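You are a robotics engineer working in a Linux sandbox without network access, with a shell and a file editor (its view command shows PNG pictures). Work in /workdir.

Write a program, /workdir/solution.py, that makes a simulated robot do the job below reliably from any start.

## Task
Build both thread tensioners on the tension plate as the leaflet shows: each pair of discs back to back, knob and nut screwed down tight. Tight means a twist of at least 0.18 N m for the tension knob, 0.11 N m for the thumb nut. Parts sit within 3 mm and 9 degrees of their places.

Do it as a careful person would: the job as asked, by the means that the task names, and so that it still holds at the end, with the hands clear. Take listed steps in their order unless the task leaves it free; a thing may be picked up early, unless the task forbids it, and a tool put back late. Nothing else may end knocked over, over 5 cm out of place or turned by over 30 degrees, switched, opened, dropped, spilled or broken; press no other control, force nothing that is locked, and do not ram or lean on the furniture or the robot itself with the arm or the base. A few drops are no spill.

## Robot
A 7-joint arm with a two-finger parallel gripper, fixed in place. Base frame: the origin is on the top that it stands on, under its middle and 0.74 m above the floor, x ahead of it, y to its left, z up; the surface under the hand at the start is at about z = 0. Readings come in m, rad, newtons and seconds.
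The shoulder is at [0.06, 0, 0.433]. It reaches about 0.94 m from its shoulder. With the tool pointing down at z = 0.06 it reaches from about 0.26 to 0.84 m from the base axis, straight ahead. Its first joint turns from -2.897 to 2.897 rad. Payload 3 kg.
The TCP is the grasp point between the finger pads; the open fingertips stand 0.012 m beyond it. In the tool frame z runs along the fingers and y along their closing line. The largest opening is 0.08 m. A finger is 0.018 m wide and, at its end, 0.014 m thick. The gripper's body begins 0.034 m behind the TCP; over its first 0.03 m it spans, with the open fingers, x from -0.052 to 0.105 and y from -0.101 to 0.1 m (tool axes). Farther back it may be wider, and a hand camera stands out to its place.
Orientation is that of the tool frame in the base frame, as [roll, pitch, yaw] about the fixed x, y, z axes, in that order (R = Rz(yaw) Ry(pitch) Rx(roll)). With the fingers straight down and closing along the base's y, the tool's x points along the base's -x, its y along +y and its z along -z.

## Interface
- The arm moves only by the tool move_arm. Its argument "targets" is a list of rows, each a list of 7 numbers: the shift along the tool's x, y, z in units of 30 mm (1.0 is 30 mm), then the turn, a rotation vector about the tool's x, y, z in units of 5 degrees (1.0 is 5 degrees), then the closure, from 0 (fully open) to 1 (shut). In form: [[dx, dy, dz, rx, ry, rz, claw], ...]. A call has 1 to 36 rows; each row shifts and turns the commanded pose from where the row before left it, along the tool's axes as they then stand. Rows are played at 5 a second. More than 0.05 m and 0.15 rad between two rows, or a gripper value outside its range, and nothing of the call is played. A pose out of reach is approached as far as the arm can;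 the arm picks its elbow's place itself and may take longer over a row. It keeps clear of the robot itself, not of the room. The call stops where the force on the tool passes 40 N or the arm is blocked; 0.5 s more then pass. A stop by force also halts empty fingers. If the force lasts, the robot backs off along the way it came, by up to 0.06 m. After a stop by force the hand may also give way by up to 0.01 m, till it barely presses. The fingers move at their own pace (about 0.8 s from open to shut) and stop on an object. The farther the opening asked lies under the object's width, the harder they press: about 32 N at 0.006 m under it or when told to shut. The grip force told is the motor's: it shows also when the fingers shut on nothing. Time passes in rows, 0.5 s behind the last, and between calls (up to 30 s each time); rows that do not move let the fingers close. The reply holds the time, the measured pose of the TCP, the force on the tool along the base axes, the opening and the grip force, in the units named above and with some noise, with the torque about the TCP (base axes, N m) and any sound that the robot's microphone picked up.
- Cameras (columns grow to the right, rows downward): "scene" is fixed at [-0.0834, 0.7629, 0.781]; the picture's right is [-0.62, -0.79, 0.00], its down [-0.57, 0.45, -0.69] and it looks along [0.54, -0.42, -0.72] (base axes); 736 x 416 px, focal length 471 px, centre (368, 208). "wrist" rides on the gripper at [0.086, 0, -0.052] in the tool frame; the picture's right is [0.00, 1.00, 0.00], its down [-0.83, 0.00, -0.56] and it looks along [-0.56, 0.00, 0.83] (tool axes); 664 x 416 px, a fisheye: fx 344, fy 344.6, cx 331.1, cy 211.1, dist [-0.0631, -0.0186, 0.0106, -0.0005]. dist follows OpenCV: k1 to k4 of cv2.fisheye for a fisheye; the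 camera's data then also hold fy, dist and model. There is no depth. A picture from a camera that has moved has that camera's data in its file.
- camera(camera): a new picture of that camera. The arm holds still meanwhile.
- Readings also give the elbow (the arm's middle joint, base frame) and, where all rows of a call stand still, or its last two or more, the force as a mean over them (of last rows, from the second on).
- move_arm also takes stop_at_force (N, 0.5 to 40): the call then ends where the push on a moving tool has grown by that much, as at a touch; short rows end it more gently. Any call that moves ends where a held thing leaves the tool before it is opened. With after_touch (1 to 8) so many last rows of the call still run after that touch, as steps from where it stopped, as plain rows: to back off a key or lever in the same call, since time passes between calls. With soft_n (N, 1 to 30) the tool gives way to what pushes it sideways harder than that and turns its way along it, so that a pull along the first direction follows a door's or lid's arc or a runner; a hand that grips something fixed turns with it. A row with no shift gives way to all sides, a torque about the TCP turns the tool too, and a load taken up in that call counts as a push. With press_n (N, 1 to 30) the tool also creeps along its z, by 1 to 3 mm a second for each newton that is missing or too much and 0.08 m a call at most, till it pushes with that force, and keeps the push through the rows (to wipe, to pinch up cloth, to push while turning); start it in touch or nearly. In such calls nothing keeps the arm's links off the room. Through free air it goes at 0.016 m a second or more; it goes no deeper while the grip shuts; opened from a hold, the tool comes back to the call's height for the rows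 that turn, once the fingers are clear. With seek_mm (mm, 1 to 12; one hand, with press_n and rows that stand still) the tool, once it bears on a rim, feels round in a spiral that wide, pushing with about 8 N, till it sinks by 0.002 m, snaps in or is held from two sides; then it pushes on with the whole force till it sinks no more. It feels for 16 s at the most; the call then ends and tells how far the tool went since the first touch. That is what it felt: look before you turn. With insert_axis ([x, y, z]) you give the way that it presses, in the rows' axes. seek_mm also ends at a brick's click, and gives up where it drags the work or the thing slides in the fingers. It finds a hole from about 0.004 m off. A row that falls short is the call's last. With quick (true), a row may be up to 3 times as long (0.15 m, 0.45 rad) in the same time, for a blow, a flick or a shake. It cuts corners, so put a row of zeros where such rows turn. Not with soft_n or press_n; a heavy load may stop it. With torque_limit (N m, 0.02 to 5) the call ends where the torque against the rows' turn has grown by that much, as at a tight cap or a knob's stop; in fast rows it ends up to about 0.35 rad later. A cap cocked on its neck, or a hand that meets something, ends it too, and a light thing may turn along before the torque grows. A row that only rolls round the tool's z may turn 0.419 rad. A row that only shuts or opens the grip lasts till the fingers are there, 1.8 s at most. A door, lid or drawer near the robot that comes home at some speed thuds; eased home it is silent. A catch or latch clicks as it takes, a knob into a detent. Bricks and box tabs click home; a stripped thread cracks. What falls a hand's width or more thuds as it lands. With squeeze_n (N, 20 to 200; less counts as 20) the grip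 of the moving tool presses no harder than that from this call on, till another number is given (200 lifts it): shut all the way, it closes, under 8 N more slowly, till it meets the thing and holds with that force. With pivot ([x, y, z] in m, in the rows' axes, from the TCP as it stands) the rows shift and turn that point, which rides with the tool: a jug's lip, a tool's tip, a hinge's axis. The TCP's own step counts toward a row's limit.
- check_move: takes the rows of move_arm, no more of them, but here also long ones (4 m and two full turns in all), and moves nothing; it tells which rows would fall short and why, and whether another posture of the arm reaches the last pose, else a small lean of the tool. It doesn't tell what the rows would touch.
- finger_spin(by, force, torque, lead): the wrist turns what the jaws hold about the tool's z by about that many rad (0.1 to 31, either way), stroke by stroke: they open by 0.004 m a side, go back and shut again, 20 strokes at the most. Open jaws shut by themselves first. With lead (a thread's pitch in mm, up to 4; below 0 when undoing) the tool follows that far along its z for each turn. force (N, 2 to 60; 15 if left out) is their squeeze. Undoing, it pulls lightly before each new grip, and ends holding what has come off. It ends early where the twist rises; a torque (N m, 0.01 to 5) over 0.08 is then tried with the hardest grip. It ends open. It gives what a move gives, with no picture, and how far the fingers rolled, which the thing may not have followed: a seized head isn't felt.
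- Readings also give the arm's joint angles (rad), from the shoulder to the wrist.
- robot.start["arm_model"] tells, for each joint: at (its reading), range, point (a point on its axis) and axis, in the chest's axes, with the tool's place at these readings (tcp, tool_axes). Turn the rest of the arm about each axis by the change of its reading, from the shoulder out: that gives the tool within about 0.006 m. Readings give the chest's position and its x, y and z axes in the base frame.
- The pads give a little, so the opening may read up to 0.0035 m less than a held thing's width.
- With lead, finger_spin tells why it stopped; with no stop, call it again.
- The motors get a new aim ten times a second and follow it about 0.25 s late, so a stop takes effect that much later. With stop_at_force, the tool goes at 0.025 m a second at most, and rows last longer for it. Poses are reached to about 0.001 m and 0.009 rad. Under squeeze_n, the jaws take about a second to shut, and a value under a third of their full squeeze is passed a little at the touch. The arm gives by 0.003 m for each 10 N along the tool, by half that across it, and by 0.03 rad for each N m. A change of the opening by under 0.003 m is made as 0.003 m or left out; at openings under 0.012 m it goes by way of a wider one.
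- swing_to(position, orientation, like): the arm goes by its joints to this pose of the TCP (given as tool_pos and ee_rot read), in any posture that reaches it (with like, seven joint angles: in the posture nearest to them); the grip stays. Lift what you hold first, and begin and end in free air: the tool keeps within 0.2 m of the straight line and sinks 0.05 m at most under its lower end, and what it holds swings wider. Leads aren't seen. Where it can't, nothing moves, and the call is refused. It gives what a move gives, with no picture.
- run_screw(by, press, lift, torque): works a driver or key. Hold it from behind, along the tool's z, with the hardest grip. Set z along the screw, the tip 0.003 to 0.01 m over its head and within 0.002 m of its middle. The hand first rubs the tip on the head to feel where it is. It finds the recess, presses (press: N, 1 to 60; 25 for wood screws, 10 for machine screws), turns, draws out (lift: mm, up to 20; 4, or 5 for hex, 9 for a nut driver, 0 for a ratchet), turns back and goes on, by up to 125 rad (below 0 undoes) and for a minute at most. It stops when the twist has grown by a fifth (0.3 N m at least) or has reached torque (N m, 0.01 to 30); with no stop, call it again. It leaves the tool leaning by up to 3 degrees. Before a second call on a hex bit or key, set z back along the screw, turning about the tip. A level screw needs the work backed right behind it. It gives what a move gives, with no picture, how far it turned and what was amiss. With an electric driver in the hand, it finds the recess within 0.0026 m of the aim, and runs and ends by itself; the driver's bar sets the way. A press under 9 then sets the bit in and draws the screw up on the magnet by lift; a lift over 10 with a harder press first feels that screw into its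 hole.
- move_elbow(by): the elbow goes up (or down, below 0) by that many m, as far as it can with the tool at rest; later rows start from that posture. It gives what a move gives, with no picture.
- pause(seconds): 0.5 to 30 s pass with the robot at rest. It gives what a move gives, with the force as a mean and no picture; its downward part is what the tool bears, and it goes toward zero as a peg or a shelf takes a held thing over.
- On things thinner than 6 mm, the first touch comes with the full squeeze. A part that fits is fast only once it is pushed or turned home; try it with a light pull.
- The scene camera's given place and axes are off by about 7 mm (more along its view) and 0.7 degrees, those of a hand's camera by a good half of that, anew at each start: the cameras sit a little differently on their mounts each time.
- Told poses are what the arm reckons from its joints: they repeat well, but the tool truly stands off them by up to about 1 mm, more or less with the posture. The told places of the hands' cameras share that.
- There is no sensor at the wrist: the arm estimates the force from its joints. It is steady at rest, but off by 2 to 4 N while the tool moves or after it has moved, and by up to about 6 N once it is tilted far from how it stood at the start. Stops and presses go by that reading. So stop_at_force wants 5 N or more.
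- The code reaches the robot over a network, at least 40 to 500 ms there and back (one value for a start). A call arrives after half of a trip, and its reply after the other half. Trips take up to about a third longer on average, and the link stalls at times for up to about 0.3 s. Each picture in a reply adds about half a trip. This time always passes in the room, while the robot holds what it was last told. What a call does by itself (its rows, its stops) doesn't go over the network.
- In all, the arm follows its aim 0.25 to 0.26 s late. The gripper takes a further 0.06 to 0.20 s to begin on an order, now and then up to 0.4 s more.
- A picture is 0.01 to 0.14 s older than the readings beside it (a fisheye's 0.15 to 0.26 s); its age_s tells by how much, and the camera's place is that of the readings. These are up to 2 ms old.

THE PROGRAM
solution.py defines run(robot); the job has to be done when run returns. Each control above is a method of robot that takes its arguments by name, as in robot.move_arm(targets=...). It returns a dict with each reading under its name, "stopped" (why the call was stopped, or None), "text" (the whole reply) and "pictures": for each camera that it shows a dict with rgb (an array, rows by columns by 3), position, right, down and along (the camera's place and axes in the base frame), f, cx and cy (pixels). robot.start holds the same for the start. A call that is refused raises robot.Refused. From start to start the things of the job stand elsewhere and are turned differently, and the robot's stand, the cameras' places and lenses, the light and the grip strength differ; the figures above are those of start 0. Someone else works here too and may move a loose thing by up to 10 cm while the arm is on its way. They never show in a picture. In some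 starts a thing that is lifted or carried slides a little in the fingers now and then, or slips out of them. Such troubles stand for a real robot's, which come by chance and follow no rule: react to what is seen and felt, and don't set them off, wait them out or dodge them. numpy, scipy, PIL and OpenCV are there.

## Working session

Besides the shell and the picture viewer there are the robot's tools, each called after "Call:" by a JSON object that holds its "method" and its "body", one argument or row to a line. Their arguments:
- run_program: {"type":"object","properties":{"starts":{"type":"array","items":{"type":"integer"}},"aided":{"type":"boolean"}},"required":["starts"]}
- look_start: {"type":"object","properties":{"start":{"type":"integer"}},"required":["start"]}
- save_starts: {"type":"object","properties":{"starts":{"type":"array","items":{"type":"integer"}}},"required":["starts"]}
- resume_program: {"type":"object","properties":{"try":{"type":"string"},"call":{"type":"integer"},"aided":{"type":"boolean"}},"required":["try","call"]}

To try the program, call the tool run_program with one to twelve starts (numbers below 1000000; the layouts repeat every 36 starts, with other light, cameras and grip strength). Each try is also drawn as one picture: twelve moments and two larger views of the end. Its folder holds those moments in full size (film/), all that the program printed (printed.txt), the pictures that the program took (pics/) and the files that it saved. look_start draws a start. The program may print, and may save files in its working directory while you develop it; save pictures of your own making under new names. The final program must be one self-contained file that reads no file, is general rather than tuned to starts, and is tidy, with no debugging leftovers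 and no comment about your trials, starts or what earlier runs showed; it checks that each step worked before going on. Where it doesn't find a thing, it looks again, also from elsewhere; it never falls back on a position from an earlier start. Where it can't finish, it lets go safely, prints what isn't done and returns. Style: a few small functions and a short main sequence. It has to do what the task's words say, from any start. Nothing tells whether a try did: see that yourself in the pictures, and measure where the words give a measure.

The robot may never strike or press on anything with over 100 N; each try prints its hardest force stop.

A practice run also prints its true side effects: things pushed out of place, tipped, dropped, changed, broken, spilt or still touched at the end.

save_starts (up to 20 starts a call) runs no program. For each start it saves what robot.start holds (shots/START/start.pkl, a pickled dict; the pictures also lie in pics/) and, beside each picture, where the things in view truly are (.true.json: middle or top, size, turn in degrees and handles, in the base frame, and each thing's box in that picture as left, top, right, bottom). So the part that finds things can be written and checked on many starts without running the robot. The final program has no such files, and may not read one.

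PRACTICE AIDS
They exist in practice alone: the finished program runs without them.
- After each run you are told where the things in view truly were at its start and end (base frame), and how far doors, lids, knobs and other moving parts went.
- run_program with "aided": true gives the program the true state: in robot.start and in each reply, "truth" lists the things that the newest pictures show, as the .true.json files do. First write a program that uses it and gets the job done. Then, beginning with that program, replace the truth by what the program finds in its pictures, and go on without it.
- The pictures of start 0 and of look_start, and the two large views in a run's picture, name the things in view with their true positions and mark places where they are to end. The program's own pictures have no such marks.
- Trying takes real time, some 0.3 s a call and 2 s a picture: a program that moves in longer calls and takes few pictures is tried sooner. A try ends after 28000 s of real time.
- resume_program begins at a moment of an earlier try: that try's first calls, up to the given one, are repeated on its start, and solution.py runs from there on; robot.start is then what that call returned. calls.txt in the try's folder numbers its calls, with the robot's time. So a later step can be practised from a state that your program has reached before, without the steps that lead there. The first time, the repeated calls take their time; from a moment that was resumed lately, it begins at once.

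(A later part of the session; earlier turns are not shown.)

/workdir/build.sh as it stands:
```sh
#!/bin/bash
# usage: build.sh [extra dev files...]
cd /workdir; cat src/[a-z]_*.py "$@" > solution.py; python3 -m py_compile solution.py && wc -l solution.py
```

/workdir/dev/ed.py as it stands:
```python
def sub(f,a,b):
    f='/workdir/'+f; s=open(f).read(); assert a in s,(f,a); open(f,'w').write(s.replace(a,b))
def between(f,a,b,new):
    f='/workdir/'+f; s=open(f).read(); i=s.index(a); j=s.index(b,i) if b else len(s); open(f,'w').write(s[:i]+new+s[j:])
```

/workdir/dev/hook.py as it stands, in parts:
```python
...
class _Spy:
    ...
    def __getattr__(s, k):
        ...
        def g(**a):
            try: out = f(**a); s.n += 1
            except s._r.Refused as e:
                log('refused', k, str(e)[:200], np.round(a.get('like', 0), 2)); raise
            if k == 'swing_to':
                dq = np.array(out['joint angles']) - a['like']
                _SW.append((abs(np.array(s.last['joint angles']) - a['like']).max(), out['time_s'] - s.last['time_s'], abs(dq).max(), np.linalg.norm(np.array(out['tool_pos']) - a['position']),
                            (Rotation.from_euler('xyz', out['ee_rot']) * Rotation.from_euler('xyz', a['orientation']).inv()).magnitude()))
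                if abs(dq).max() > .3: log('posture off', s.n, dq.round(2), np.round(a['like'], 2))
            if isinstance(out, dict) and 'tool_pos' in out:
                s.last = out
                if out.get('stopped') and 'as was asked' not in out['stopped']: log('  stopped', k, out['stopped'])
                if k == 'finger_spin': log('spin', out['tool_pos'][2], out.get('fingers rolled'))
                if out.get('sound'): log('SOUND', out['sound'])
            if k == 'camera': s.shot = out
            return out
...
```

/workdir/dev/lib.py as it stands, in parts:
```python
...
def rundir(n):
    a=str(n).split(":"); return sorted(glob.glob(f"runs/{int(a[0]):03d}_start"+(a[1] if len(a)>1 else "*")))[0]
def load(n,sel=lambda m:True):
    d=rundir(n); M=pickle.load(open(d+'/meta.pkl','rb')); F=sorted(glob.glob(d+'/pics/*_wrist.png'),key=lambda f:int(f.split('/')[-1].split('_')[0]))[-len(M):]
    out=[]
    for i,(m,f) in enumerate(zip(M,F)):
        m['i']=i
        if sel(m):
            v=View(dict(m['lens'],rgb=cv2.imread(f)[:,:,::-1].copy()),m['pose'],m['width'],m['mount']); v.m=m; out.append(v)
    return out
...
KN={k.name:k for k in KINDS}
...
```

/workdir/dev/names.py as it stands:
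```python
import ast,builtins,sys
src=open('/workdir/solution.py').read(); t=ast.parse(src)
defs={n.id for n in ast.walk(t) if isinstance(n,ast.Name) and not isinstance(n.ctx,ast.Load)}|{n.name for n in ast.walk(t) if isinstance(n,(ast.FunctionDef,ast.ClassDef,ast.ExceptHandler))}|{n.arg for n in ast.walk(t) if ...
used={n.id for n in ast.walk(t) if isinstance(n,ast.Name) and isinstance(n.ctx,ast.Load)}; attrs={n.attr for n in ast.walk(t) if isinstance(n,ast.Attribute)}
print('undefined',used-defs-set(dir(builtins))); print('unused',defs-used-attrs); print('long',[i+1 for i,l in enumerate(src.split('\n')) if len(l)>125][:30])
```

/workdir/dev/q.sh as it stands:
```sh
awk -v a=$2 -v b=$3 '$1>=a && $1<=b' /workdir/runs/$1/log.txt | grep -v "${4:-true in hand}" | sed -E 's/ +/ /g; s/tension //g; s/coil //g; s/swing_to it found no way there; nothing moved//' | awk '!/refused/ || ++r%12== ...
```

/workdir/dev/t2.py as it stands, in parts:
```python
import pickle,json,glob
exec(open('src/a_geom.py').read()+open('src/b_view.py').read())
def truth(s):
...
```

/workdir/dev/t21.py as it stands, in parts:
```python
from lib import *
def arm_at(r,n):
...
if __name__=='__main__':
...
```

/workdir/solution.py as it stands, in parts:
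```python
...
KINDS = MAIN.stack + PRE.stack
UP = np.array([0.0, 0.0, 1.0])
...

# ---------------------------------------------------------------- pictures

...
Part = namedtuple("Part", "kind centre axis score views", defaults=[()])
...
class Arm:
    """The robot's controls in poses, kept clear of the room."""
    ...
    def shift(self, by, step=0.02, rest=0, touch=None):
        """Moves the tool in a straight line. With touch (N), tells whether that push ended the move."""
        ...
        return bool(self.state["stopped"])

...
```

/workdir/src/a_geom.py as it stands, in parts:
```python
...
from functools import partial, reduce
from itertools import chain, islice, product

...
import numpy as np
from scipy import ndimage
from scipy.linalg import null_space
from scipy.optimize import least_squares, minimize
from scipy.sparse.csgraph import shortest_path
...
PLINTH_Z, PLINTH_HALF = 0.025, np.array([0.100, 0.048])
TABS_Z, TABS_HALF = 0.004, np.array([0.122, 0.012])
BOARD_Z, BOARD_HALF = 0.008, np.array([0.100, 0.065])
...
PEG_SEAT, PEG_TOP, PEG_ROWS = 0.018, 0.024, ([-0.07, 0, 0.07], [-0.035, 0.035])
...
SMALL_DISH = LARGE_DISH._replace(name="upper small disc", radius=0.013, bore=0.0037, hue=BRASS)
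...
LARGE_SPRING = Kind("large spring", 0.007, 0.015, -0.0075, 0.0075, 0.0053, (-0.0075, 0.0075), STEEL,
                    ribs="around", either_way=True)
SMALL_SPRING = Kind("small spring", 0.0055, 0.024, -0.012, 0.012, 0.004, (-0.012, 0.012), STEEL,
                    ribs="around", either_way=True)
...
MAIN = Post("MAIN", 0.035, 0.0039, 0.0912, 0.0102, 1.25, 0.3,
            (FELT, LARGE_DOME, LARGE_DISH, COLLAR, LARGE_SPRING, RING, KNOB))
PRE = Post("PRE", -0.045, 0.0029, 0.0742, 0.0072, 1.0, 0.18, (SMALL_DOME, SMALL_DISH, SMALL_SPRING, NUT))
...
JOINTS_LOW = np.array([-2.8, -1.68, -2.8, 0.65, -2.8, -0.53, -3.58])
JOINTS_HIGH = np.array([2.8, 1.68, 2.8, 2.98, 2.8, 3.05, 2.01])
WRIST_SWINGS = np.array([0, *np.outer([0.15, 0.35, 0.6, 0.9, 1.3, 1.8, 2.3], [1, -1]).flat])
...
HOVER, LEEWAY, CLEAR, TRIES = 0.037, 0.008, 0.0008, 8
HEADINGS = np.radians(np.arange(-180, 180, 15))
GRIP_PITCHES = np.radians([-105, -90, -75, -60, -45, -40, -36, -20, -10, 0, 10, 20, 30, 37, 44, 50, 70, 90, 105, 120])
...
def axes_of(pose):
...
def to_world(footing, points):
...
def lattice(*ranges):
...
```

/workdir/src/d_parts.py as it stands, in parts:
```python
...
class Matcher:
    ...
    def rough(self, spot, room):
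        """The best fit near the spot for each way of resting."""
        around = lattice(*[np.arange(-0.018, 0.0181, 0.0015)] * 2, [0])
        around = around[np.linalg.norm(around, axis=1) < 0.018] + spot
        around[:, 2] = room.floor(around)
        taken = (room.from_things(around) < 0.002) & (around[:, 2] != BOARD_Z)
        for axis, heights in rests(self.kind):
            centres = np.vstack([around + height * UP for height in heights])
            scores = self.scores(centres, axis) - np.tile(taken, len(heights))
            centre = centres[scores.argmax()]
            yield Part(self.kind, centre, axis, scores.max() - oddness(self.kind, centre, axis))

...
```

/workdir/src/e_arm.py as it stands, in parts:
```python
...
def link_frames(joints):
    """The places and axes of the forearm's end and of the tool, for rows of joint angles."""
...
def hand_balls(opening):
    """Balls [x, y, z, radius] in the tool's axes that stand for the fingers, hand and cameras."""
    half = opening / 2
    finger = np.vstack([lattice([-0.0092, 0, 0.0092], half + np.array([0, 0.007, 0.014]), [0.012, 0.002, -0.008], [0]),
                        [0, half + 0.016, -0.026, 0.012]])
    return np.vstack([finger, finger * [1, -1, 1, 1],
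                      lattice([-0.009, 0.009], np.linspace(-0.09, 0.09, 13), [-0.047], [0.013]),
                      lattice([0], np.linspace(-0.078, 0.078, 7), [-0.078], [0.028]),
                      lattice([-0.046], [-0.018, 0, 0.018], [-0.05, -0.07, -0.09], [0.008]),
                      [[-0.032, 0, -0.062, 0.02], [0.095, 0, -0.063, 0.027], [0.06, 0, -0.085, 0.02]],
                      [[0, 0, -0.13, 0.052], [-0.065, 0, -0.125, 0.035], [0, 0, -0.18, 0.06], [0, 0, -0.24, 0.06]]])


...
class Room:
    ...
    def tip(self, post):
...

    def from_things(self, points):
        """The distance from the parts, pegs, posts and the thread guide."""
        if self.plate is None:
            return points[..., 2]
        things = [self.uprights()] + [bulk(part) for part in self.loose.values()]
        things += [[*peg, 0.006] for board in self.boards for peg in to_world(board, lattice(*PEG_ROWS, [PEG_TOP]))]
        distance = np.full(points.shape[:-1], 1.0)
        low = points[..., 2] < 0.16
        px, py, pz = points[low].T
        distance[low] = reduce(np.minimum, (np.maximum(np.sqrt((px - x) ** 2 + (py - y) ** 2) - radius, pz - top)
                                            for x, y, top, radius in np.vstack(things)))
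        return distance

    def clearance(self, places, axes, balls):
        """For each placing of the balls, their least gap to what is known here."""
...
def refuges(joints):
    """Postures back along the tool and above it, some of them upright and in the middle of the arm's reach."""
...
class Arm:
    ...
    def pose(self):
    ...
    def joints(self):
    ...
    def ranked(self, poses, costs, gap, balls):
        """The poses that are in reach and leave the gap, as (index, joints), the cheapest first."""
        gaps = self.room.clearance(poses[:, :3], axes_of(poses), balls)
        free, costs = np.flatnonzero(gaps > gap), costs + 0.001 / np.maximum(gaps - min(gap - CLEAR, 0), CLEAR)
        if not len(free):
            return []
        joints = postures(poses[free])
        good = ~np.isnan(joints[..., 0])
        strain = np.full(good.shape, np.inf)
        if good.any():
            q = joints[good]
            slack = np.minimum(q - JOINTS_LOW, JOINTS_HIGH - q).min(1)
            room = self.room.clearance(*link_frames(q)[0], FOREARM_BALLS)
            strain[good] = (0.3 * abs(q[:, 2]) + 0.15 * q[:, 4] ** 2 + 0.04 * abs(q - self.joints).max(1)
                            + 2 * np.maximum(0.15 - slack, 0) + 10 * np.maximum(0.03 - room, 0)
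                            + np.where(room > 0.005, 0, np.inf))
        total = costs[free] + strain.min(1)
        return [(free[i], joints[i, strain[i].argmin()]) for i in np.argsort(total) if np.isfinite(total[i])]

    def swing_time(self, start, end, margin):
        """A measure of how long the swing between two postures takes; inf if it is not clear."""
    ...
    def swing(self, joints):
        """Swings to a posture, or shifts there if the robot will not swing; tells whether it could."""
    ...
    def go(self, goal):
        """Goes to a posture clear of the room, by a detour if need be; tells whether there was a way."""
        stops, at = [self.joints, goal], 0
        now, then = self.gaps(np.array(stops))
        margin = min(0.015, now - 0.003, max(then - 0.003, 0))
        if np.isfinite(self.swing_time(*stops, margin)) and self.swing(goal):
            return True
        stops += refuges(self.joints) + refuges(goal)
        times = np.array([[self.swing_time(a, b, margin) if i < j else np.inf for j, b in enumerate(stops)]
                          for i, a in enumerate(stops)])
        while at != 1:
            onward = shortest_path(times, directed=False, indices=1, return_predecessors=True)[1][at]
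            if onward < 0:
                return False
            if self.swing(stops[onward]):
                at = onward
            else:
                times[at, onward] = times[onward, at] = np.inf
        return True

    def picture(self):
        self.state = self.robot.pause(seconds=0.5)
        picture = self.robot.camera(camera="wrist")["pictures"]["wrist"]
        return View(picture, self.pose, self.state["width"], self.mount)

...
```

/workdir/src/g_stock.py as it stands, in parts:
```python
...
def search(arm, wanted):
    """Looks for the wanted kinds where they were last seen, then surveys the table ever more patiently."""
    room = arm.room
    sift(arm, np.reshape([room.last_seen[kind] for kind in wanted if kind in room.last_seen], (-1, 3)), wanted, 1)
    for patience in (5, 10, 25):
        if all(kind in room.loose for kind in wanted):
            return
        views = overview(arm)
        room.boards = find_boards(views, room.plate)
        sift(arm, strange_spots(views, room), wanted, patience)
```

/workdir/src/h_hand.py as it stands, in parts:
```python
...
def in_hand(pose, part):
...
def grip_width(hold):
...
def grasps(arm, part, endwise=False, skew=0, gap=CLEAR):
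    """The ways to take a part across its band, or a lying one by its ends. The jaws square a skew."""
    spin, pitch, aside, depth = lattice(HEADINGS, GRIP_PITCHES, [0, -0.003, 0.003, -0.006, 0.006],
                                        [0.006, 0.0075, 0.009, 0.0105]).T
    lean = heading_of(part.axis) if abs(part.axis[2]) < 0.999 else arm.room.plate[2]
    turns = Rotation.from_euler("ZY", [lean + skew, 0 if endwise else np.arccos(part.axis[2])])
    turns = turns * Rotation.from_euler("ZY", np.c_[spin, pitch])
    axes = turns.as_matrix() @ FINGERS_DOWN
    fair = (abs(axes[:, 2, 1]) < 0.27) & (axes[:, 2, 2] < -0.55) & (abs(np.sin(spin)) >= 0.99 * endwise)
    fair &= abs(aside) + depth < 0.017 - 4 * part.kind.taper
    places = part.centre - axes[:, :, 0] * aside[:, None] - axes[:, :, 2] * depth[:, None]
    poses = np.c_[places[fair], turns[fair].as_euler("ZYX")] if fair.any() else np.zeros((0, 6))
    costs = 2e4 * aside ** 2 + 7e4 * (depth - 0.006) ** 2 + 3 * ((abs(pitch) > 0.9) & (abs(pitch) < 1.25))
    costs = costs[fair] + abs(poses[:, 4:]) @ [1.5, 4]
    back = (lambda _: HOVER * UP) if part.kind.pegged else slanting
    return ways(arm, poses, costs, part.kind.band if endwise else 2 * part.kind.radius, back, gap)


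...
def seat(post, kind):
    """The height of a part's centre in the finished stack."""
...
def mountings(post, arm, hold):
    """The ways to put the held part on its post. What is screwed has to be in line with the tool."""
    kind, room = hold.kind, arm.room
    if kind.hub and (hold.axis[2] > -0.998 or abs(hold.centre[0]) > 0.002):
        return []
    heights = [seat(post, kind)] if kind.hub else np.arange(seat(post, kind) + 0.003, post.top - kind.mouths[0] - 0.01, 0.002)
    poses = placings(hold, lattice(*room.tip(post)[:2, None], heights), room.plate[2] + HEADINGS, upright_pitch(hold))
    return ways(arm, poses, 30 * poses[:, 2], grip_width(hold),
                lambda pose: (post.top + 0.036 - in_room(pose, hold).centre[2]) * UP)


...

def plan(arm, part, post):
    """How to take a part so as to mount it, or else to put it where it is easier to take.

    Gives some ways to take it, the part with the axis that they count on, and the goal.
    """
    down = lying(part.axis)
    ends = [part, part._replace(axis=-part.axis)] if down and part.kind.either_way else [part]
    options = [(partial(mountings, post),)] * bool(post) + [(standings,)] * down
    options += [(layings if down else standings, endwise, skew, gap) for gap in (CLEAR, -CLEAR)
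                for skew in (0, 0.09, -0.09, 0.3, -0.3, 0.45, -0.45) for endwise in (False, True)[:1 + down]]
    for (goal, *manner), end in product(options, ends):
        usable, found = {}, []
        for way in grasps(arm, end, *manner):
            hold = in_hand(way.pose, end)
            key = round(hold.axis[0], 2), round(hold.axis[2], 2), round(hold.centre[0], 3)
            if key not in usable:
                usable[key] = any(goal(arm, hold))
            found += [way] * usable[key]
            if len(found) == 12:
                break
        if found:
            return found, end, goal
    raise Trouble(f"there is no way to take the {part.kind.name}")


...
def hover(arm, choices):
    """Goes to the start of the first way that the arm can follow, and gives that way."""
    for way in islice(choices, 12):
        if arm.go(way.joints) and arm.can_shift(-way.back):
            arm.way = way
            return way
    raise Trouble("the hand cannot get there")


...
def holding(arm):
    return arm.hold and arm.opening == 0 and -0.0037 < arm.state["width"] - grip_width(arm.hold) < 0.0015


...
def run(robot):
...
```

```bash
cd /workdir && awk '$1>=613 && $1<=680' runs/018_start18/log.txt | sed -E 's/ +/ /g; s/swing_to it found no way there; nothing moved//' | cut -c1-130; sed -n '620,660p' runs/018_start18/calls.txt | cut -c1-200
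```

```text
 613 1188 refused  [-1.17 -1.57 1.03 2.95 0.76 2.13 -0.57]
 614 1191 refused  [-1.17 -1.57 1.03 2.95 0.76 2.13 -0.57]
 616 1193 refused  [-1.17 -1.57 1.03 2.95 0.76 2.13 -0.57]
 617 1196 refused  [-1.17 -1.57 1.03 2.95 0.76 2.13 -0.57]
 617 1196 refused  [ 0.14 0.48 -0.01 2.91 0.22 0.4 -0.1 ]
 617 1196 refused  [ 0.14 0.48 -0.01 2.91 0.22 0.4 -0.1 ]
 618 1198 refused  [ 0.14 0.48 -0.01 2.91 0.22 0.4 -0.1 ]
 619 1200 refused  [ 0.14 0.48 -0.01 2.91 0.22 0.4 -0.1 ]
 620 1202 refused  [ 0.14 0.48 -0.01 2.91 0.22 0.4 -0.1 ]
 621 1204 refused  [ 0.14 0.48 -0.01 2.91 0.22 0.4 -0.1 ]
 622 1206 refused  [ 0.14 0.48 -0.01 2.91 0.22 0.4 -0.1 ]
 627 1210 again [-0.33 -0.41 0.07] 0.73 0.72 120
 632 1218 hold [-0.12 -0. 6.41] [ 0.6 0. -0.8] 0.0243 35.5 [ 0.21 0.02 0.03 -0. 0.64 0. ]
 634 1220 true in hand small tension disc [-0.96 -0.01 -0.47] 1 pic 121
 639 1226 true in hand small tension disc [-0.04 0.29 -0.67] 1 pic 122
 645 1234 poke upper small disc [-0.03 -0.37 -7.79] 0.0243
 646 1236 poke upper small disc [ 0.18 0.2 -28.29] 0.0243
 648 1240 advance small spring True
 648 1240 plan mount [400.72 514.48 12.01] [0. 0. 1.]
 654 1248 again [0.04 0.05 0.03] 0.62 0.61 123
 663 1262 hold [ 0.14 -0. 5.26] [ 0. 0. -1.] 0.0106 35.7 [0.4 0.51 0.02 1.31 0. 0. ]
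 665 1263 true in hand small coil spring [-0.54 -0.33 -0.16] 0 pic 124
 670 1270 true in hand small coil spring [-0.1 -0.22 0.64] 0 pic 125
 676 1277 poke small spring [ 0.59 -0.59 -6.83] 0.0106
 677 1279 poke small spring [ 0.1 0.75 -24.43] 0.0106
 679 1282 advance thumb nut True
 679 1282 plan mount [195.12 351.68 12.71] [0. 0. 1.]
620 1202.0 s swing_to
621 1203.9 s swing_to
622 1205.7 s swing_to
623 1206.2 s check_move
624 1208.2 s move_arm
625 1208.5 s check_move
626 1209.8 s pause
627 1210.1 s camera
628 1212.5 s move_arm
629 1214.0 s move_arm
630 1214.9 s move_arm
631 1216.3 s move_arm
632 1218.3 s move_arm
633 1219.6 s pause
634 1219.9 s camera
635 1222.8 s swing_to
636 1225.0 s swing_to
637 1225.2 s check_move
638 1226.5 s pause
639 1226.8 s camera
640 1228.1 s move_arm
641 1229.1 s move_arm
642 1230.1 s move_arm
643 1231.2 s move_arm
644 1232.2 s move_arm
645 1234.2 s move_arm
646 1236.2 s move_arm
647 1237.7 s move_arm
648 1239.5 s move_arm
649 1241.5 s move_arm
650 1244.5 s swing_to
651 1246.4 s swing_to
652 1246.7 s check_move
653 1247.9 s pause
654 1248.2 s camera
655 1250.7 s move_arm
656 1252.0 s move_arm
657 1253.1 s move_arm
658 1254.9 s move_arm
659 1255.8 s move_arm
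660 1256.8 s move_arm
```

```bash
cd /workdir && export OMP_NUM_THREADS=1 && cp solution.py bak/run18.py && cat > /tmp/e1.py <<'E'
import sys; sys.path.insert(0,'/workdir/dev')
from ed import *
sub('src/a_geom.py','''from scipy import ndimage
from scipy.linalg import null_space
''','')
sub('src/a_geom.py','TABS_Z, TABS_HALF = 0.004,','TABS_Z, TABS_HALF = 0.005,')
sub('src/a_geom.py','2.8, 2.98, 2.8,','2.8, 2.935, 2.8,')
sub('src/e_arm.py','''    finger = np.vstack([lattice([-0.0092, 0, 0.0092], half + np.array([0, 0.007, 0.014]), [0.012, 0.002, -0.008], [0]),
''','''    finger = np.vstack([lattice(np.linspace(-0.0092, 0.0092, 5), half + np.linspace(0, 0.014, 5), [0.012, -0.006], [0]),
''')
sub('src/e_arm.py','''    def from_things(self, points):''','''    def from_things(self, points, pegs=True):''')
sub('src/e_arm.py','''        things += [[*peg, 0.006] for board in self.boards for peg in to_world(board, lattice(*PEG_ROWS, [PEG_TOP]))]
''','''        for board in self.boards * pegs:
            things += [[*peg, 0.006] for peg in to_world(board, lattice(*PEG_ROWS, [PEG_TOP]))]
''')
sub('src/d_parts.py','''(room.from_things(around) < 0.002) & (around[:, 2] != BOARD_Z)''','''room.from_things(around, pegs=False) < 0.002''')
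between('src/e_arm.py','''        stops += refuges(self.joints)''','''    def picture(''','''        here, there = refuges(self.joints), refuges(goal)
        stops += here + there + [(here[-1] + there[-1]) / 2]
        axes = link_frames(np.array(stops))[1][1]
        turning = abs(axes[:, None] - axes).max((2, 3)) > 0.02
        times = np.array([[self.swing_time(a, b, margin) if i < j else np.inf for j, b in enumerate(stops)]
                          for i, a in enumerate(stops)])
        for _ in range(14):
            onward = shortest_path(times, directed=False, indices=1, return_predecessors=True)[1][at]
            if onward < 0:
                break
            if self.swing(stops[onward]):
                at = onward
            else:
                refused = np.isin(range(len(stops)), [at, onward])
                times += 10 * turning * (refused[:, None] | refused)
                times[np.outer(refused, refused)] = np.inf
        return at == 1

''')
between('src/h_hand.py','''    spin, pitch, aside, depth = lattice(''','''    lean = heading_of''','''    depths = np.arange(0.006, 0.0145 if endwise else 0.011, 0.0015)
    spin, pitch, aside, depth = lattice(HEADINGS, GRIP_PITCHES, [0, -0.003, 0.003, -0.006, 0.006], depths).T
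''')
sub('src/h_hand.py','''    fair &= abs(aside) + depth < 0.017 - 4 * part.kind.taper
''','''    fair &= endwise or abs(aside) + depth < 0.017 - 4 * part.kind.taper
''')
sub('src/h_hand.py','''    heights = [seat(post, kind)] if kind.hub else np.arange(seat(post, kind) + 0.003, post.top - kind.mouths[0] - 0.01, 0.002)
''','''    lowest = seat(post, kind)
    heights = [lowest] if kind.hub else np.arange(lowest + 0.003, post.top - kind.mouths[0] - 0.01, 0.002)
''')
sub('src/h_hand.py','''    return arm.hold and arm.opening == 0 and -0.0037 < arm.state["width"] - grip_width(arm.hold) < 0.0015
''','''    pressing = arm.opening == 0 and arm.state["grasp_force"] > 5
    return arm.hold and pressing and -0.0037 < arm.state["width"] - grip_width(arm.hold) < 0.0015
''')
sub('src/e_arm.py','costs + 0.001 / np.maximum','costs + 0.002 / np.maximum')
E
python3 /tmp/e1.py && cat > dev/t32.py <<'E'
from t21 import *
def show(arm,k,post):
    part=arm.room.loose.pop(k); t=time.time()
    try: W,end,goal=plan(arm,part,post)
    except Trouble as e: print(e,time.time()-t); return
    print(k.name,part.centre,part.axis,getattr(goal,'__name__','mount'),round(time.time()-t,1))
    for w in W[:5]:
        h=in_hand(w.pose,end); print('  ',np.degrees(w.pose[3:]).round(),h.centre*1e3,h.axis.round(2),arm.room.clearance(w.pose[None,:3],axes_of(w.pose)[None],hand_balls(grip_width(h)+LEEWAY))*1e3,w.joints.round(2))
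if __name__=='__main__':
    arm,m=arm_at('18:13',249); show(arm,LARGE_SPRING,MAIN)
    arm,m=arm_at('18:19',397); show(arm,SMALL_SPRING,PRE)
    arm,m=arm_at('18:18',556); show(arm,SMALL_DISH,PRE)
E
python3 dev/t32.py
```

```text
there is no way to take the large spring 8.427387237548828
small spring [0.5606 0.1937 0.0055] [-0.5585  0.8295  0.0038] layings 1.5
   [39.  0.  0.] [ 6.   0.  13.5] [-0.09  1.   -0.  ] [2.0363] [ 0.37  0.74 -0.    2.14  0.    0.27 -0.31]
   [-141.    0.    0.] [-6.  -0.  13.5] [ 0.09 -1.   -0.  ] [2.0363] [ 0.26  0.74  0.08  2.13 -0.21  0.28 -3.3 ]
upper small disc [0.2042 0.0182 0.0225] [0. 0. 1.] mount 1.4
   [-0. 37.  0.] [-0.  0.  6.] [ 0.6  0.  -0.8] [4.1986] [ 0.38  0.5  -0.14  2.89  0.51  0.44 -0.3 ]
   [-15.  37.   0.] [-0. -0.  6.] [ 0.6  0.  -0.8] [4.1986] [ 0.48  0.52 -0.25  2.86  0.87  0.55 -0.43]
   [15. 37.  0.] [0. 0. 6.] [ 0.6  0.  -0.8] [4.1986] [ 0.12  0.48  0.    2.91 -0.22  0.4   0.09]
   [165. -20.  -0.] [-0.  0.  6.] [-0.34 -0.   -0.94] [5.7424] [ 0.06  0.68 -0.33  2.74 -2.05 -0.24 -1.1 ]
   [150. -20.  -0.] [-0.  0.  6.] [-0.34 -0.   -0.94] [5.7424] [-0.24  0.66 -0.16  2.75 -2.1  -0.17 -0.93]
```

```bash
cd /workdir && export OMP_NUM_THREADS=1 && cat > /tmp/e1.py <<'E'
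import sys; sys.path.insert(0,'/workdir/dev')
from ed import *
between('src/h_hand.py','''    depths = np.arange(''','''    lean = heading_of''','''    spin, pitch, aside, depth = lattice(HEADINGS, GRIP_PITCHES, np.linspace(-0.009, 0.009, 7),
                                        np.linspace(0.006, 0.015, 7)).T
''')
sub('src/h_hand.py','''    fair &= endwise or abs(aside) + depth < 0.017 - 4 * part.kind.taper
''','''    if endwise:
        fair &= depth < 0.012 + 0.45 * part.kind.radius
    else:
        fair &= (abs(aside) < 0.007) & (depth < 0.011) & (abs(aside) + depth < 0.017 - 4 * part.kind.taper)
''')
E
python3 /tmp/e1.py; python3 dev/t32.py
cat > dev/inject.py <<'E'
"""usage: inject.py RUN:START CALL 'python code using arm'  -> solution.py that begins with that run's knowledge"""
from lib import *
import subprocess
r,n,code=sys.argv[1],int(sys.argv[2]),sys.argv[3]
S={}
for r,n in zip(sys.argv[1].split(','),sys.argv[2].split(',')):
    M=pickle.load(open(rundir(r)+'/meta.pkl','rb')); m=[m for m in M if m['n']<=int(n)][-1]
    key=round(float(pickle.load(open(f"shots/{r.split(':')[1]}/start.pkl",'rb'))['pictures']['scene']['position'][0]),4)
    S[key]={k:m[k] for k in ('room','mount','white','loose')}
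np.set_printoptions(precision=7,floatmode='maxprec',legacy='1.25')
open('/tmp/inj.py','w').write(f'''
from numpy import array, float32
_S={S!r}
def _run(robot):
    m=_S[round(float(robot.start['pictures']['scene']['position'][0]),4)]; which=list(_S.values()).index(m) if len(_S)<2 else [v is m for v in _S.values()].index(True)
    arm=Arm(robot); room=arm.room; room.__dict__.update(m['room']); arm.mount,arm.white=m['mount'],m['white']; KN={{k.name:k for k in KINDS}}
    room.loose={{KN[p[0]]:Part(KN[p[0]],*p[1:]) for p in m['loose']}}
    arm.shift(max(0.3 - arm.pose[2], 0) * UP)
    def again(k): room.last_seen[k]=room.loose.pop(k).centre
'''+''.join('    '+l+'\n' for l in code.split('\n')))
subprocess.run(['./build.sh','dev/hook.py','/tmp/inj.py'])
E
sed -i 's/^r,n,code=.*/code=sys.argv[3]/' dev/inject.py; ls shots | tr '\n' ' '
```

```text
large spring [0.6447 0.5831 0.007 ] [-0.4997  0.8636  0.0666] layings 1.3
   [-150.   30.    0.] [-9.  0. 15.] [ 0.03 -1.   -0.06] [1.4811] [ 0.82  1.31 -0.07  1.11 -0.35  0.24 -2.53]
   [-150.   37.    0.] [-9. -0. 15.] [ 0.04 -1.   -0.05] [1.2586] [ 0.88  1.31 -0.19  1.17 -0.5   0.06 -2.29]
   [-150.   44.    0.] [-9.  0. 15.] [ 0.05 -1.   -0.05] [1.0021] [ 1.1   1.39 -0.4   1.23  0.24 -0.12 -2.76]
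small spring [0.5606 0.1937 0.0055] [-0.5585  0.8295  0.0038] layings 1.2
   [34.  0.  0.] [ 9.  -0.  13.5] [-0.  1. -0.] [2.0363] [ 0.37  0.74 -0.    2.13  0.    0.27 -0.22]
   [-146.    0.    0.] [-9.   0.  13.5] [ 0. -1. -0.] [2.0363] [ 0.37  0.74 -0.    2.13  0.    0.27 -3.36]
upper small disc [0.2042 0.0182 0.0225] [0. 0. 1.] mount 1.5
   [-0. 37.  0.] [-0.  0.  6.] [ 0.6  0.  -0.8] [4.1986] [ 0.38  0.5  -0.14  2.89  0.51  0.44 -0.3 ]
   [-15.  37.   0.] [-0. -0.  6.] [ 0.6  0.  -0.8] [4.1986] [ 0.48  0.52 -0.25  2.86  0.87  0.55 -0.43]
   [15. 37.  0.] [0. 0. 6.] [ 0.6  0.  -0.8] [4.1986] [ 0.12  0.48  0.    2.91 -0.22  0.4   0.09]
   [165. -20.  -0.] [-0.  0.  6.] [-0.34 -0.   -0.94] [5.7424] [ 0.06  0.68 -0.33  2.74 -2.05 -0.24 -1.1 ]
   [150. -20.  -0.] [-0.  0.  6.] [-0.34 -0.   -0.94] [5.7424] [-0.24  0.66 -0.16  2.75 -2.1  -0.17 -0.93]
0 1 10 11 12 13 14 15 16 17 18 19 2 20 21 22 23 24 25 26 27 28 29 3 30 31 32 33 34 35 4 5 6 7 8 9 
```

```bash
cd /workdir && export OMP_NUM_THREADS=1 && python3 dev/inject.py 18:13,18:19 131,146 'post,k=((MAIN,LARGE_SPRING),(PRE,SMALL_SPRING))[which]
again(k); handle(arm,post,k)' && tail -12 solution.py | cut -c1-200
```

```text
1497 solution.py
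        print('cpu', round(_time.process_time() - t0), 'wall', round(_time.time() - w0), 'sim', spy.last['time_s'], 'calls', spy.n, 'pics', len(_META))

from numpy import array, float32
_S={0.5766: {'room': {'plate': array([0.501767 , 0.2404412, 3.9269297]), 'leaflet': array([0.6220518, 0.0871797, 3.8837908]), 'rise': -0.0004989851747083758, 'boards': [array([0.6218768, 0.4823577, 0.
def _run(robot):
    m=_S[round(float(robot.start['pictures']['scene']['position'][0]),4)]; which=list(_S.values()).index(m) if len(_S)<2 else [v is m for v in _S.values()].index(True)
    arm=Arm(robot); room=arm.room; room.__dict__.update(m['room']); arm.mount,arm.white=m['mount'],m['white']; KN={k.name:k for k in KINDS}
    room.loose={KN[p[0]]:Part(KN[p[0]],*p[1:]) for p in m['loose']}
    arm.shift(max(0.3 - arm.pose[2], 0) * UP)
    def again(k): room.last_seen[k]=room.loose.pop(k).centre
    post,k=((MAIN,LARGE_SPRING),(PRE,SMALL_SPRING))[which]
    again(k); handle(arm,post,k)
```

Call:
{"method": "run_program", "body": {
  "starts": [13,19],
  "aided": true
}}

```text
start 13: the program ran to its end; ended at 295 s after 138 calls; force stops 0; side effects: none; picture: runs/019_start13/film.png
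truly, at the start (base frame, m): felt washer middle [0.259, 0.003, 0.021], turned -163.0 degrees; large tension disc middle [0.391, 0.043, 0.017], turned -163.0 degrees; large tension disc middle [0.546, 0.482, 0.021], turned -152.0 degrees; pressure collar middle [0.305, 0.09, 0.023], turned -163.0 degrees; large coil spring middle [0.646, 0.583, 0.007], turned 28.0 degrees; scale ring middle [0.387, 0.167, 0.006], turned -153.0 degrees; small tension disc middle [0.639, 0.452, 0.017], turned -152.0 degrees; small tension disc middle [0.371, 0.11, 0.021], turned -163.0 degrees; small coil spring middle [0.361, 0.255, 0.012], turned 147.0 degrees; tension knob middle [0.546, 0.183, 0.011], turned 24.0 degrees; thumb nut middle [0.735, 0.361, 0.009], turned -6.0 degrees
truly, at the end (base frame, m): felt washer middle [0.259, 0.003, 0.021], turned -163.0 degrees; large coil spring middle [0.688, 0.674, 0.007], turned 118.0 degrees; scale ring middle [0.387, 0.167, 0.006], turned -153.0 degrees; tension knob middle [0.546, 0.183, 0.011], turned 24.0 degrees; thumb nut middle [0.735, 0.361, 0.009], turned -6.0 degrees; peg board middle [0.623, 0.483, 0.012], turned -152.0 degrees
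Setback with the large spring: there is no way to take the large spring
Setback with the large spring: there is no way to take the large spring
Setback with the large spring: there is no way to take the large spring
Setback with the large spring: there is no way to take the large spring
Setback with the large spring: there is no way to take the large spring
Setback with the large spring: there is no way to take the large spring
Setback with the large spring: there is no way to take the large spring
Setback with the large spring: there is no way to take the large spring
cpu 143 wall 410 sim 294.6 calls 138 pics 44

start 19: the program ran to its end; ended at 113 s after 70 calls; force stops 0; side effects: none; picture: runs/019_start19/film.png
truly, at the start (base frame, m): felt washer middle [0.354, -0.179, 0.021], turned -120.0 degrees; large tension disc middle [0.422, -0.059, 0.017], turned -120.0 degrees; large tension disc middle [0.571, 0.315, 0.021], turned -127.0 degrees; pressure collar middle [0.327, -0.085, 0.023], turned -120.0 degrees; large coil spring middle [0.775, 0.41, 0.008], turned -177.0 degrees; scale ring middle [0.421, -0.161, 0.006], turned -106.0 degrees; small tension disc middle [0.668, 0.328, 0.017], turned -127.0 degrees; small tension disc middle [0.361, -0.025, 0.021], turned -120.0 degrees; small coil spring middle [0.56, 0.193, 0.006], turned 35.0 degrees; tension knob middle [0.271, 0.085, 0.011], turned 138.0 degrees; thumb nut middle [0.711, 0.117, 0.009], turned -122.0 degrees; peg board middle [0.64, 0.349, 0.012], turned -127.0 degrees
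truly, at the end (base frame, m): felt washer middle [0.354, -0.179, 0.021], turned -120.0 degrees; large tension disc middle [0.422, -0.059, 0.017], turned -120.0 degrees; large tension disc middle [0.571, 0.315, 0.021], turned -127.0 degrees; pressure collar middle [0.327, -0.085, 0.023], turned -120.0 degrees; scale ring middle [0.421, -0.161, 0.006], turned -106.0 degrees; small tension disc middle [0.361, -0.025, 0.021], turned -120.0 degrees; small coil spring middle [0.534, 0.132, 0.052], turned 60.0 degrees; tension knob middle [0.271, 0.085, 0.011], turned 138.0 degrees; thumb nut middle [0.711, 0.117, 0.009], turned -122.0 degrees; peg board middle [0.64, 0.349, 0.012], turned -127.0 degrees; leaflet middle [0.607, -0.183, 0.133], turned -133.0 degrees; peg board middle [0.357, -0.102, 0.012], turned -120.0 degrees
  26     43 ASIDE small spring
cpu 15 wall 149 sim 113.2 calls 70 pics 13
```

```bash
cd /workdir && cut -c1-190 runs/019_start19/log.txt; echo; head -14 runs/019_start13/log.txt | cut -c1-190
```

```text
   1      1 advance small spring True
  15     26 inspect [0.561, 0.194, 0.006] small spring 0.4 tilt 92 [0, 1, 2, 3] ('small coil spring', [0.5, 0.7, -0.4], 90)
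  15     26 plan layings [560.54 193.7    5.59] [-0.55  0.83 -0.03]
  20     35 again [0. 0. 0.] 0.4 0.4 unseen 4
  24     42 hold [ 9.07  0.   13.63] [-0.  1.  0.] 0.0234 28.7 [0.57 0.2  0.02 0.58 0.   0.  ]
  26     43    true in hand small coil spring [ 0.81 -0.13 -0.23] 90 pic 5
  26     43 ASIDE small spring
  44     71 inspect [0.36, 0.311, 0.01] small spring 0.53 tilt 88 [6, 7, 8, 9] ('small coil spring', [-0.1, 0.5, -0.4], 90)
  44     71 advance small spring True
  44     71 plan mount [357.92 312.48   5.65] [0.67 0.74 0.03]
  50     85 again [-0.03 -0.13  0.11] 0.53 0.53  10
  54     92 hold [-6.45 -0.    9.36] [-0.71  0.   -0.71] 0.0101 27.8 [0.36 0.31 0.02 0.84 0.75 0.  ]
  56     94    true in hand small coil spring [-0.34  0.06 -0.24] 90 pic 11
  61    102    true in hand small coil spring [0.45 0.03 0.48] 2 pic 12
  67    109 poke small spring [-0.19  0.24 -7.3 ] 0.0101
  68    110 poke small spring [  0.35  -0.43 -25.4 ] 0.0101

   1      1 advance large spring True
   7     12 inspect [0.645, 0.583, 0.007] large spring 0.14 tilt 92 [0, 1] ('peg board', [12.7, 89.5, -5.0], 0)
   7     12 overview
  33     55 posture off 33 [ 0.05  0.01 -0.12 -0.03 -0.34 -0.    0.29] [ 0.46  0.4  -0.03  2.63 -0.19 -0.2  -3.04]
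  53     98 inspect [0.696, 0.66, 0.012] large spring 0.44 tilt 93 [12, 13, 14, 15] ('large coil spring', [-0.8, 0.7, 0.0], 90)
  53     98 trouble there is no way to take the large spring
  53     98 advance large spring True
  65    127 inspect [0.687, 0.675, 0.007] large spring 0.46 tilt 93 [16, 17, 18, 19] ('large coil spring', [-0.7, 0.4, 0.0], 90)
  65    127 trouble there is no way to take the large spring
  65    127 advance large spring True
  77    154 inspect [0.687, 0.674, 0.007] large spring 0.47 tilt 94 [20, 21, 22, 23] ('large coil spring', [-0.6, 0.7, 0.0], 90)
  77    154 trouble there is no way to take the large spring
  77    154 advance large spring True
  89    181 inspect [0.687, 0.675, 0.007] large spring 0.47 tilt 93 [24, 25, 26, 27] ('large coil spring', [-1.0, 0.7, 0.0], 90)
```

```bash
cd /workdir && export OMP_NUM_THREADS=1 && cat > /tmp/e1.py <<'E'
import sys; sys.path.insert(0,'/workdir/dev')
from ed import *
sub('dev/inject.py',"('room','mount','white','loose')","('room','mount','white','loose','mounted')")
between('dev/inject.py',"    m=_S[round(","    arm=Arm(robot)","""    which=0 if len(_S)<2 else list(_S).index(round(float(robot.start['pictures']['scene']['position'][0]),4)); m=list(_S.values())[which]
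""")
sub('dev/inject.py',"    arm.shift(max(0.3","""    for n in m['mounted']:
        k=KN[n]; post=MAIN if k in MAIN.stack else PRE; room.mounted[k]=Part(k,np.r_[room.tip(post)[:2],seat(post,k)],UP,1)
    arm.shift(max(0.3""")
E
python3 /tmp/e1.py; python3 dev/inject.py 18:13 249 'post,k=MAIN,LARGE_SPRING
again(k); handle(arm,post,k)'
```

```text
1499 solution.py
```

Call:
{"method": "resume_program", "body": {
  "try": "018_start13",
  "call": 131,
  "aided": true
}}

```text
start 13: the program ran to its end; ended at 353 s after 74 calls; force stops 0; side effects: none; picture: runs/020_start13/film.png
truly, at the start (base frame, m): felt washer middle [0.259, 0.003, 0.021], turned -163.0 degrees; large tension disc middle [0.391, 0.043, 0.017], turned -163.0 degrees; large tension disc middle [0.546, 0.482, 0.021], turned -152.0 degrees; pressure collar middle [0.305, 0.09, 0.023], turned -163.0 degrees; large coil spring middle [0.646, 0.583, 0.007], turned 28.0 degrees; scale ring middle [0.387, 0.167, 0.006], turned -153.0 degrees; small tension disc middle [0.639, 0.452, 0.017], turned -152.0 degrees; small tension disc middle [0.371, 0.11, 0.021], turned -163.0 degrees; small coil spring middle [0.361, 0.255, 0.012], turned 147.0 degrees; tension knob middle [0.546, 0.183, 0.011], turned 24.0 degrees; thumb nut middle [0.735, 0.361, 0.009], turned -6.0 degrees
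truly, at the end (base frame, m): felt washer middle [0.259, 0.003, 0.021], turned -163.0 degrees; large tension disc middle [0.391, 0.043, 0.017], turned -163.0 degrees; large tension disc middle [0.546, 0.482, 0.021], turned -152.0 degrees; pressure collar middle [0.305, 0.09, 0.023], turned -163.0 degrees; large coil spring middle [0.477, 0.216, 0.048], turned 165.0 degrees; scale ring middle [0.387, 0.167, 0.006], turned -153.0 degrees; small tension disc middle [0.639, 0.452, 0.017], turned -152.0 degrees; small tension disc middle [0.371, 0.11, 0.021], turned -163.0 degrees; small coil spring middle [0.361, 0.255, 0.012], turned 147.0 degrees; tension knob middle [0.546, 0.183, 0.011], turned 24.0 degrees; thumb nut middle [0.735, 0.361, 0.009], turned -6.0 degrees; peg board middle [0.315, 0.057, 0.012], turned -163.0 degrees; leaflet middle [0.686, 0.017, 0.133], turned -137.0 degrees; peg board middle [0.623, 0.483, 0.012], turned -152.0 degrees
  27    271 ASIDE large spring
cpu 16 wall 137 sim 353.3 calls 74 pics 13
```

```bash
cd /workdir && export OMP_NUM_THREADS=1 && cat > /tmp/e1.py <<'E'
import sys; sys.path.insert(0,'/workdir/dev')
from ed import *
sub('src/h_hand.py','''def plan(arm, part, post):''','''def varied(choices):
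    """The first few ways that differ in how the tool is turned."""
    found = {}
    for way in choices:
        found.setdefault(tuple(way.pose[3:].round(2)), way)
        if len(found) == 8:
            break
    return list(found.values())


def serving(goal, arm, part, choices):
    """Those ways to take a part after which the goal can be reached."""
    usable = {}
    for way in choices:
        hold = in_hand(way.pose, part)
        key = round(hold.axis[0], 2), round(hold.axis[2], 2), round(hold.centre[0], 3)
        if key not in usable:
            usable[key] = any(goal(arm, hold))
        if usable[key]:
            yield way


def plan(arm, part, post):''')
between('src/h_hand.py','''        usable, found = {}, []''','''        if found:''','''        found = varied(serving(goal, arm, end, grasps(arm, end, *manner)))
''')
sub('src/h_hand.py','islice(choices, 12)','varied(choices)')
sub('src/a_geom.py','chain, islice, product','chain, product')
sub('src/g_stock.py','(5, 10, 25)','(8, 14, 25)')
E
python3 /tmp/e1.py; python3 dev/t32.py | grep -v "^  "; ./build.sh; python3 dev/names.py; ./build.sh dev/hook.py
```

```text
large spring [0.6447 0.5831 0.007 ] [-0.4997  0.8636  0.0666] layings 1.3
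small spring [0.5606 0.1937 0.0055] [-0.5585  0.8295  0.0038] layings 1.1
upper small disc [0.2042 0.0182 0.0225] [0. 0. 1.] mount 1.2
1406 solution.py
undefined set()
unused {None, '__init__', '_', 'run'}
long []
1500 solution.py
```

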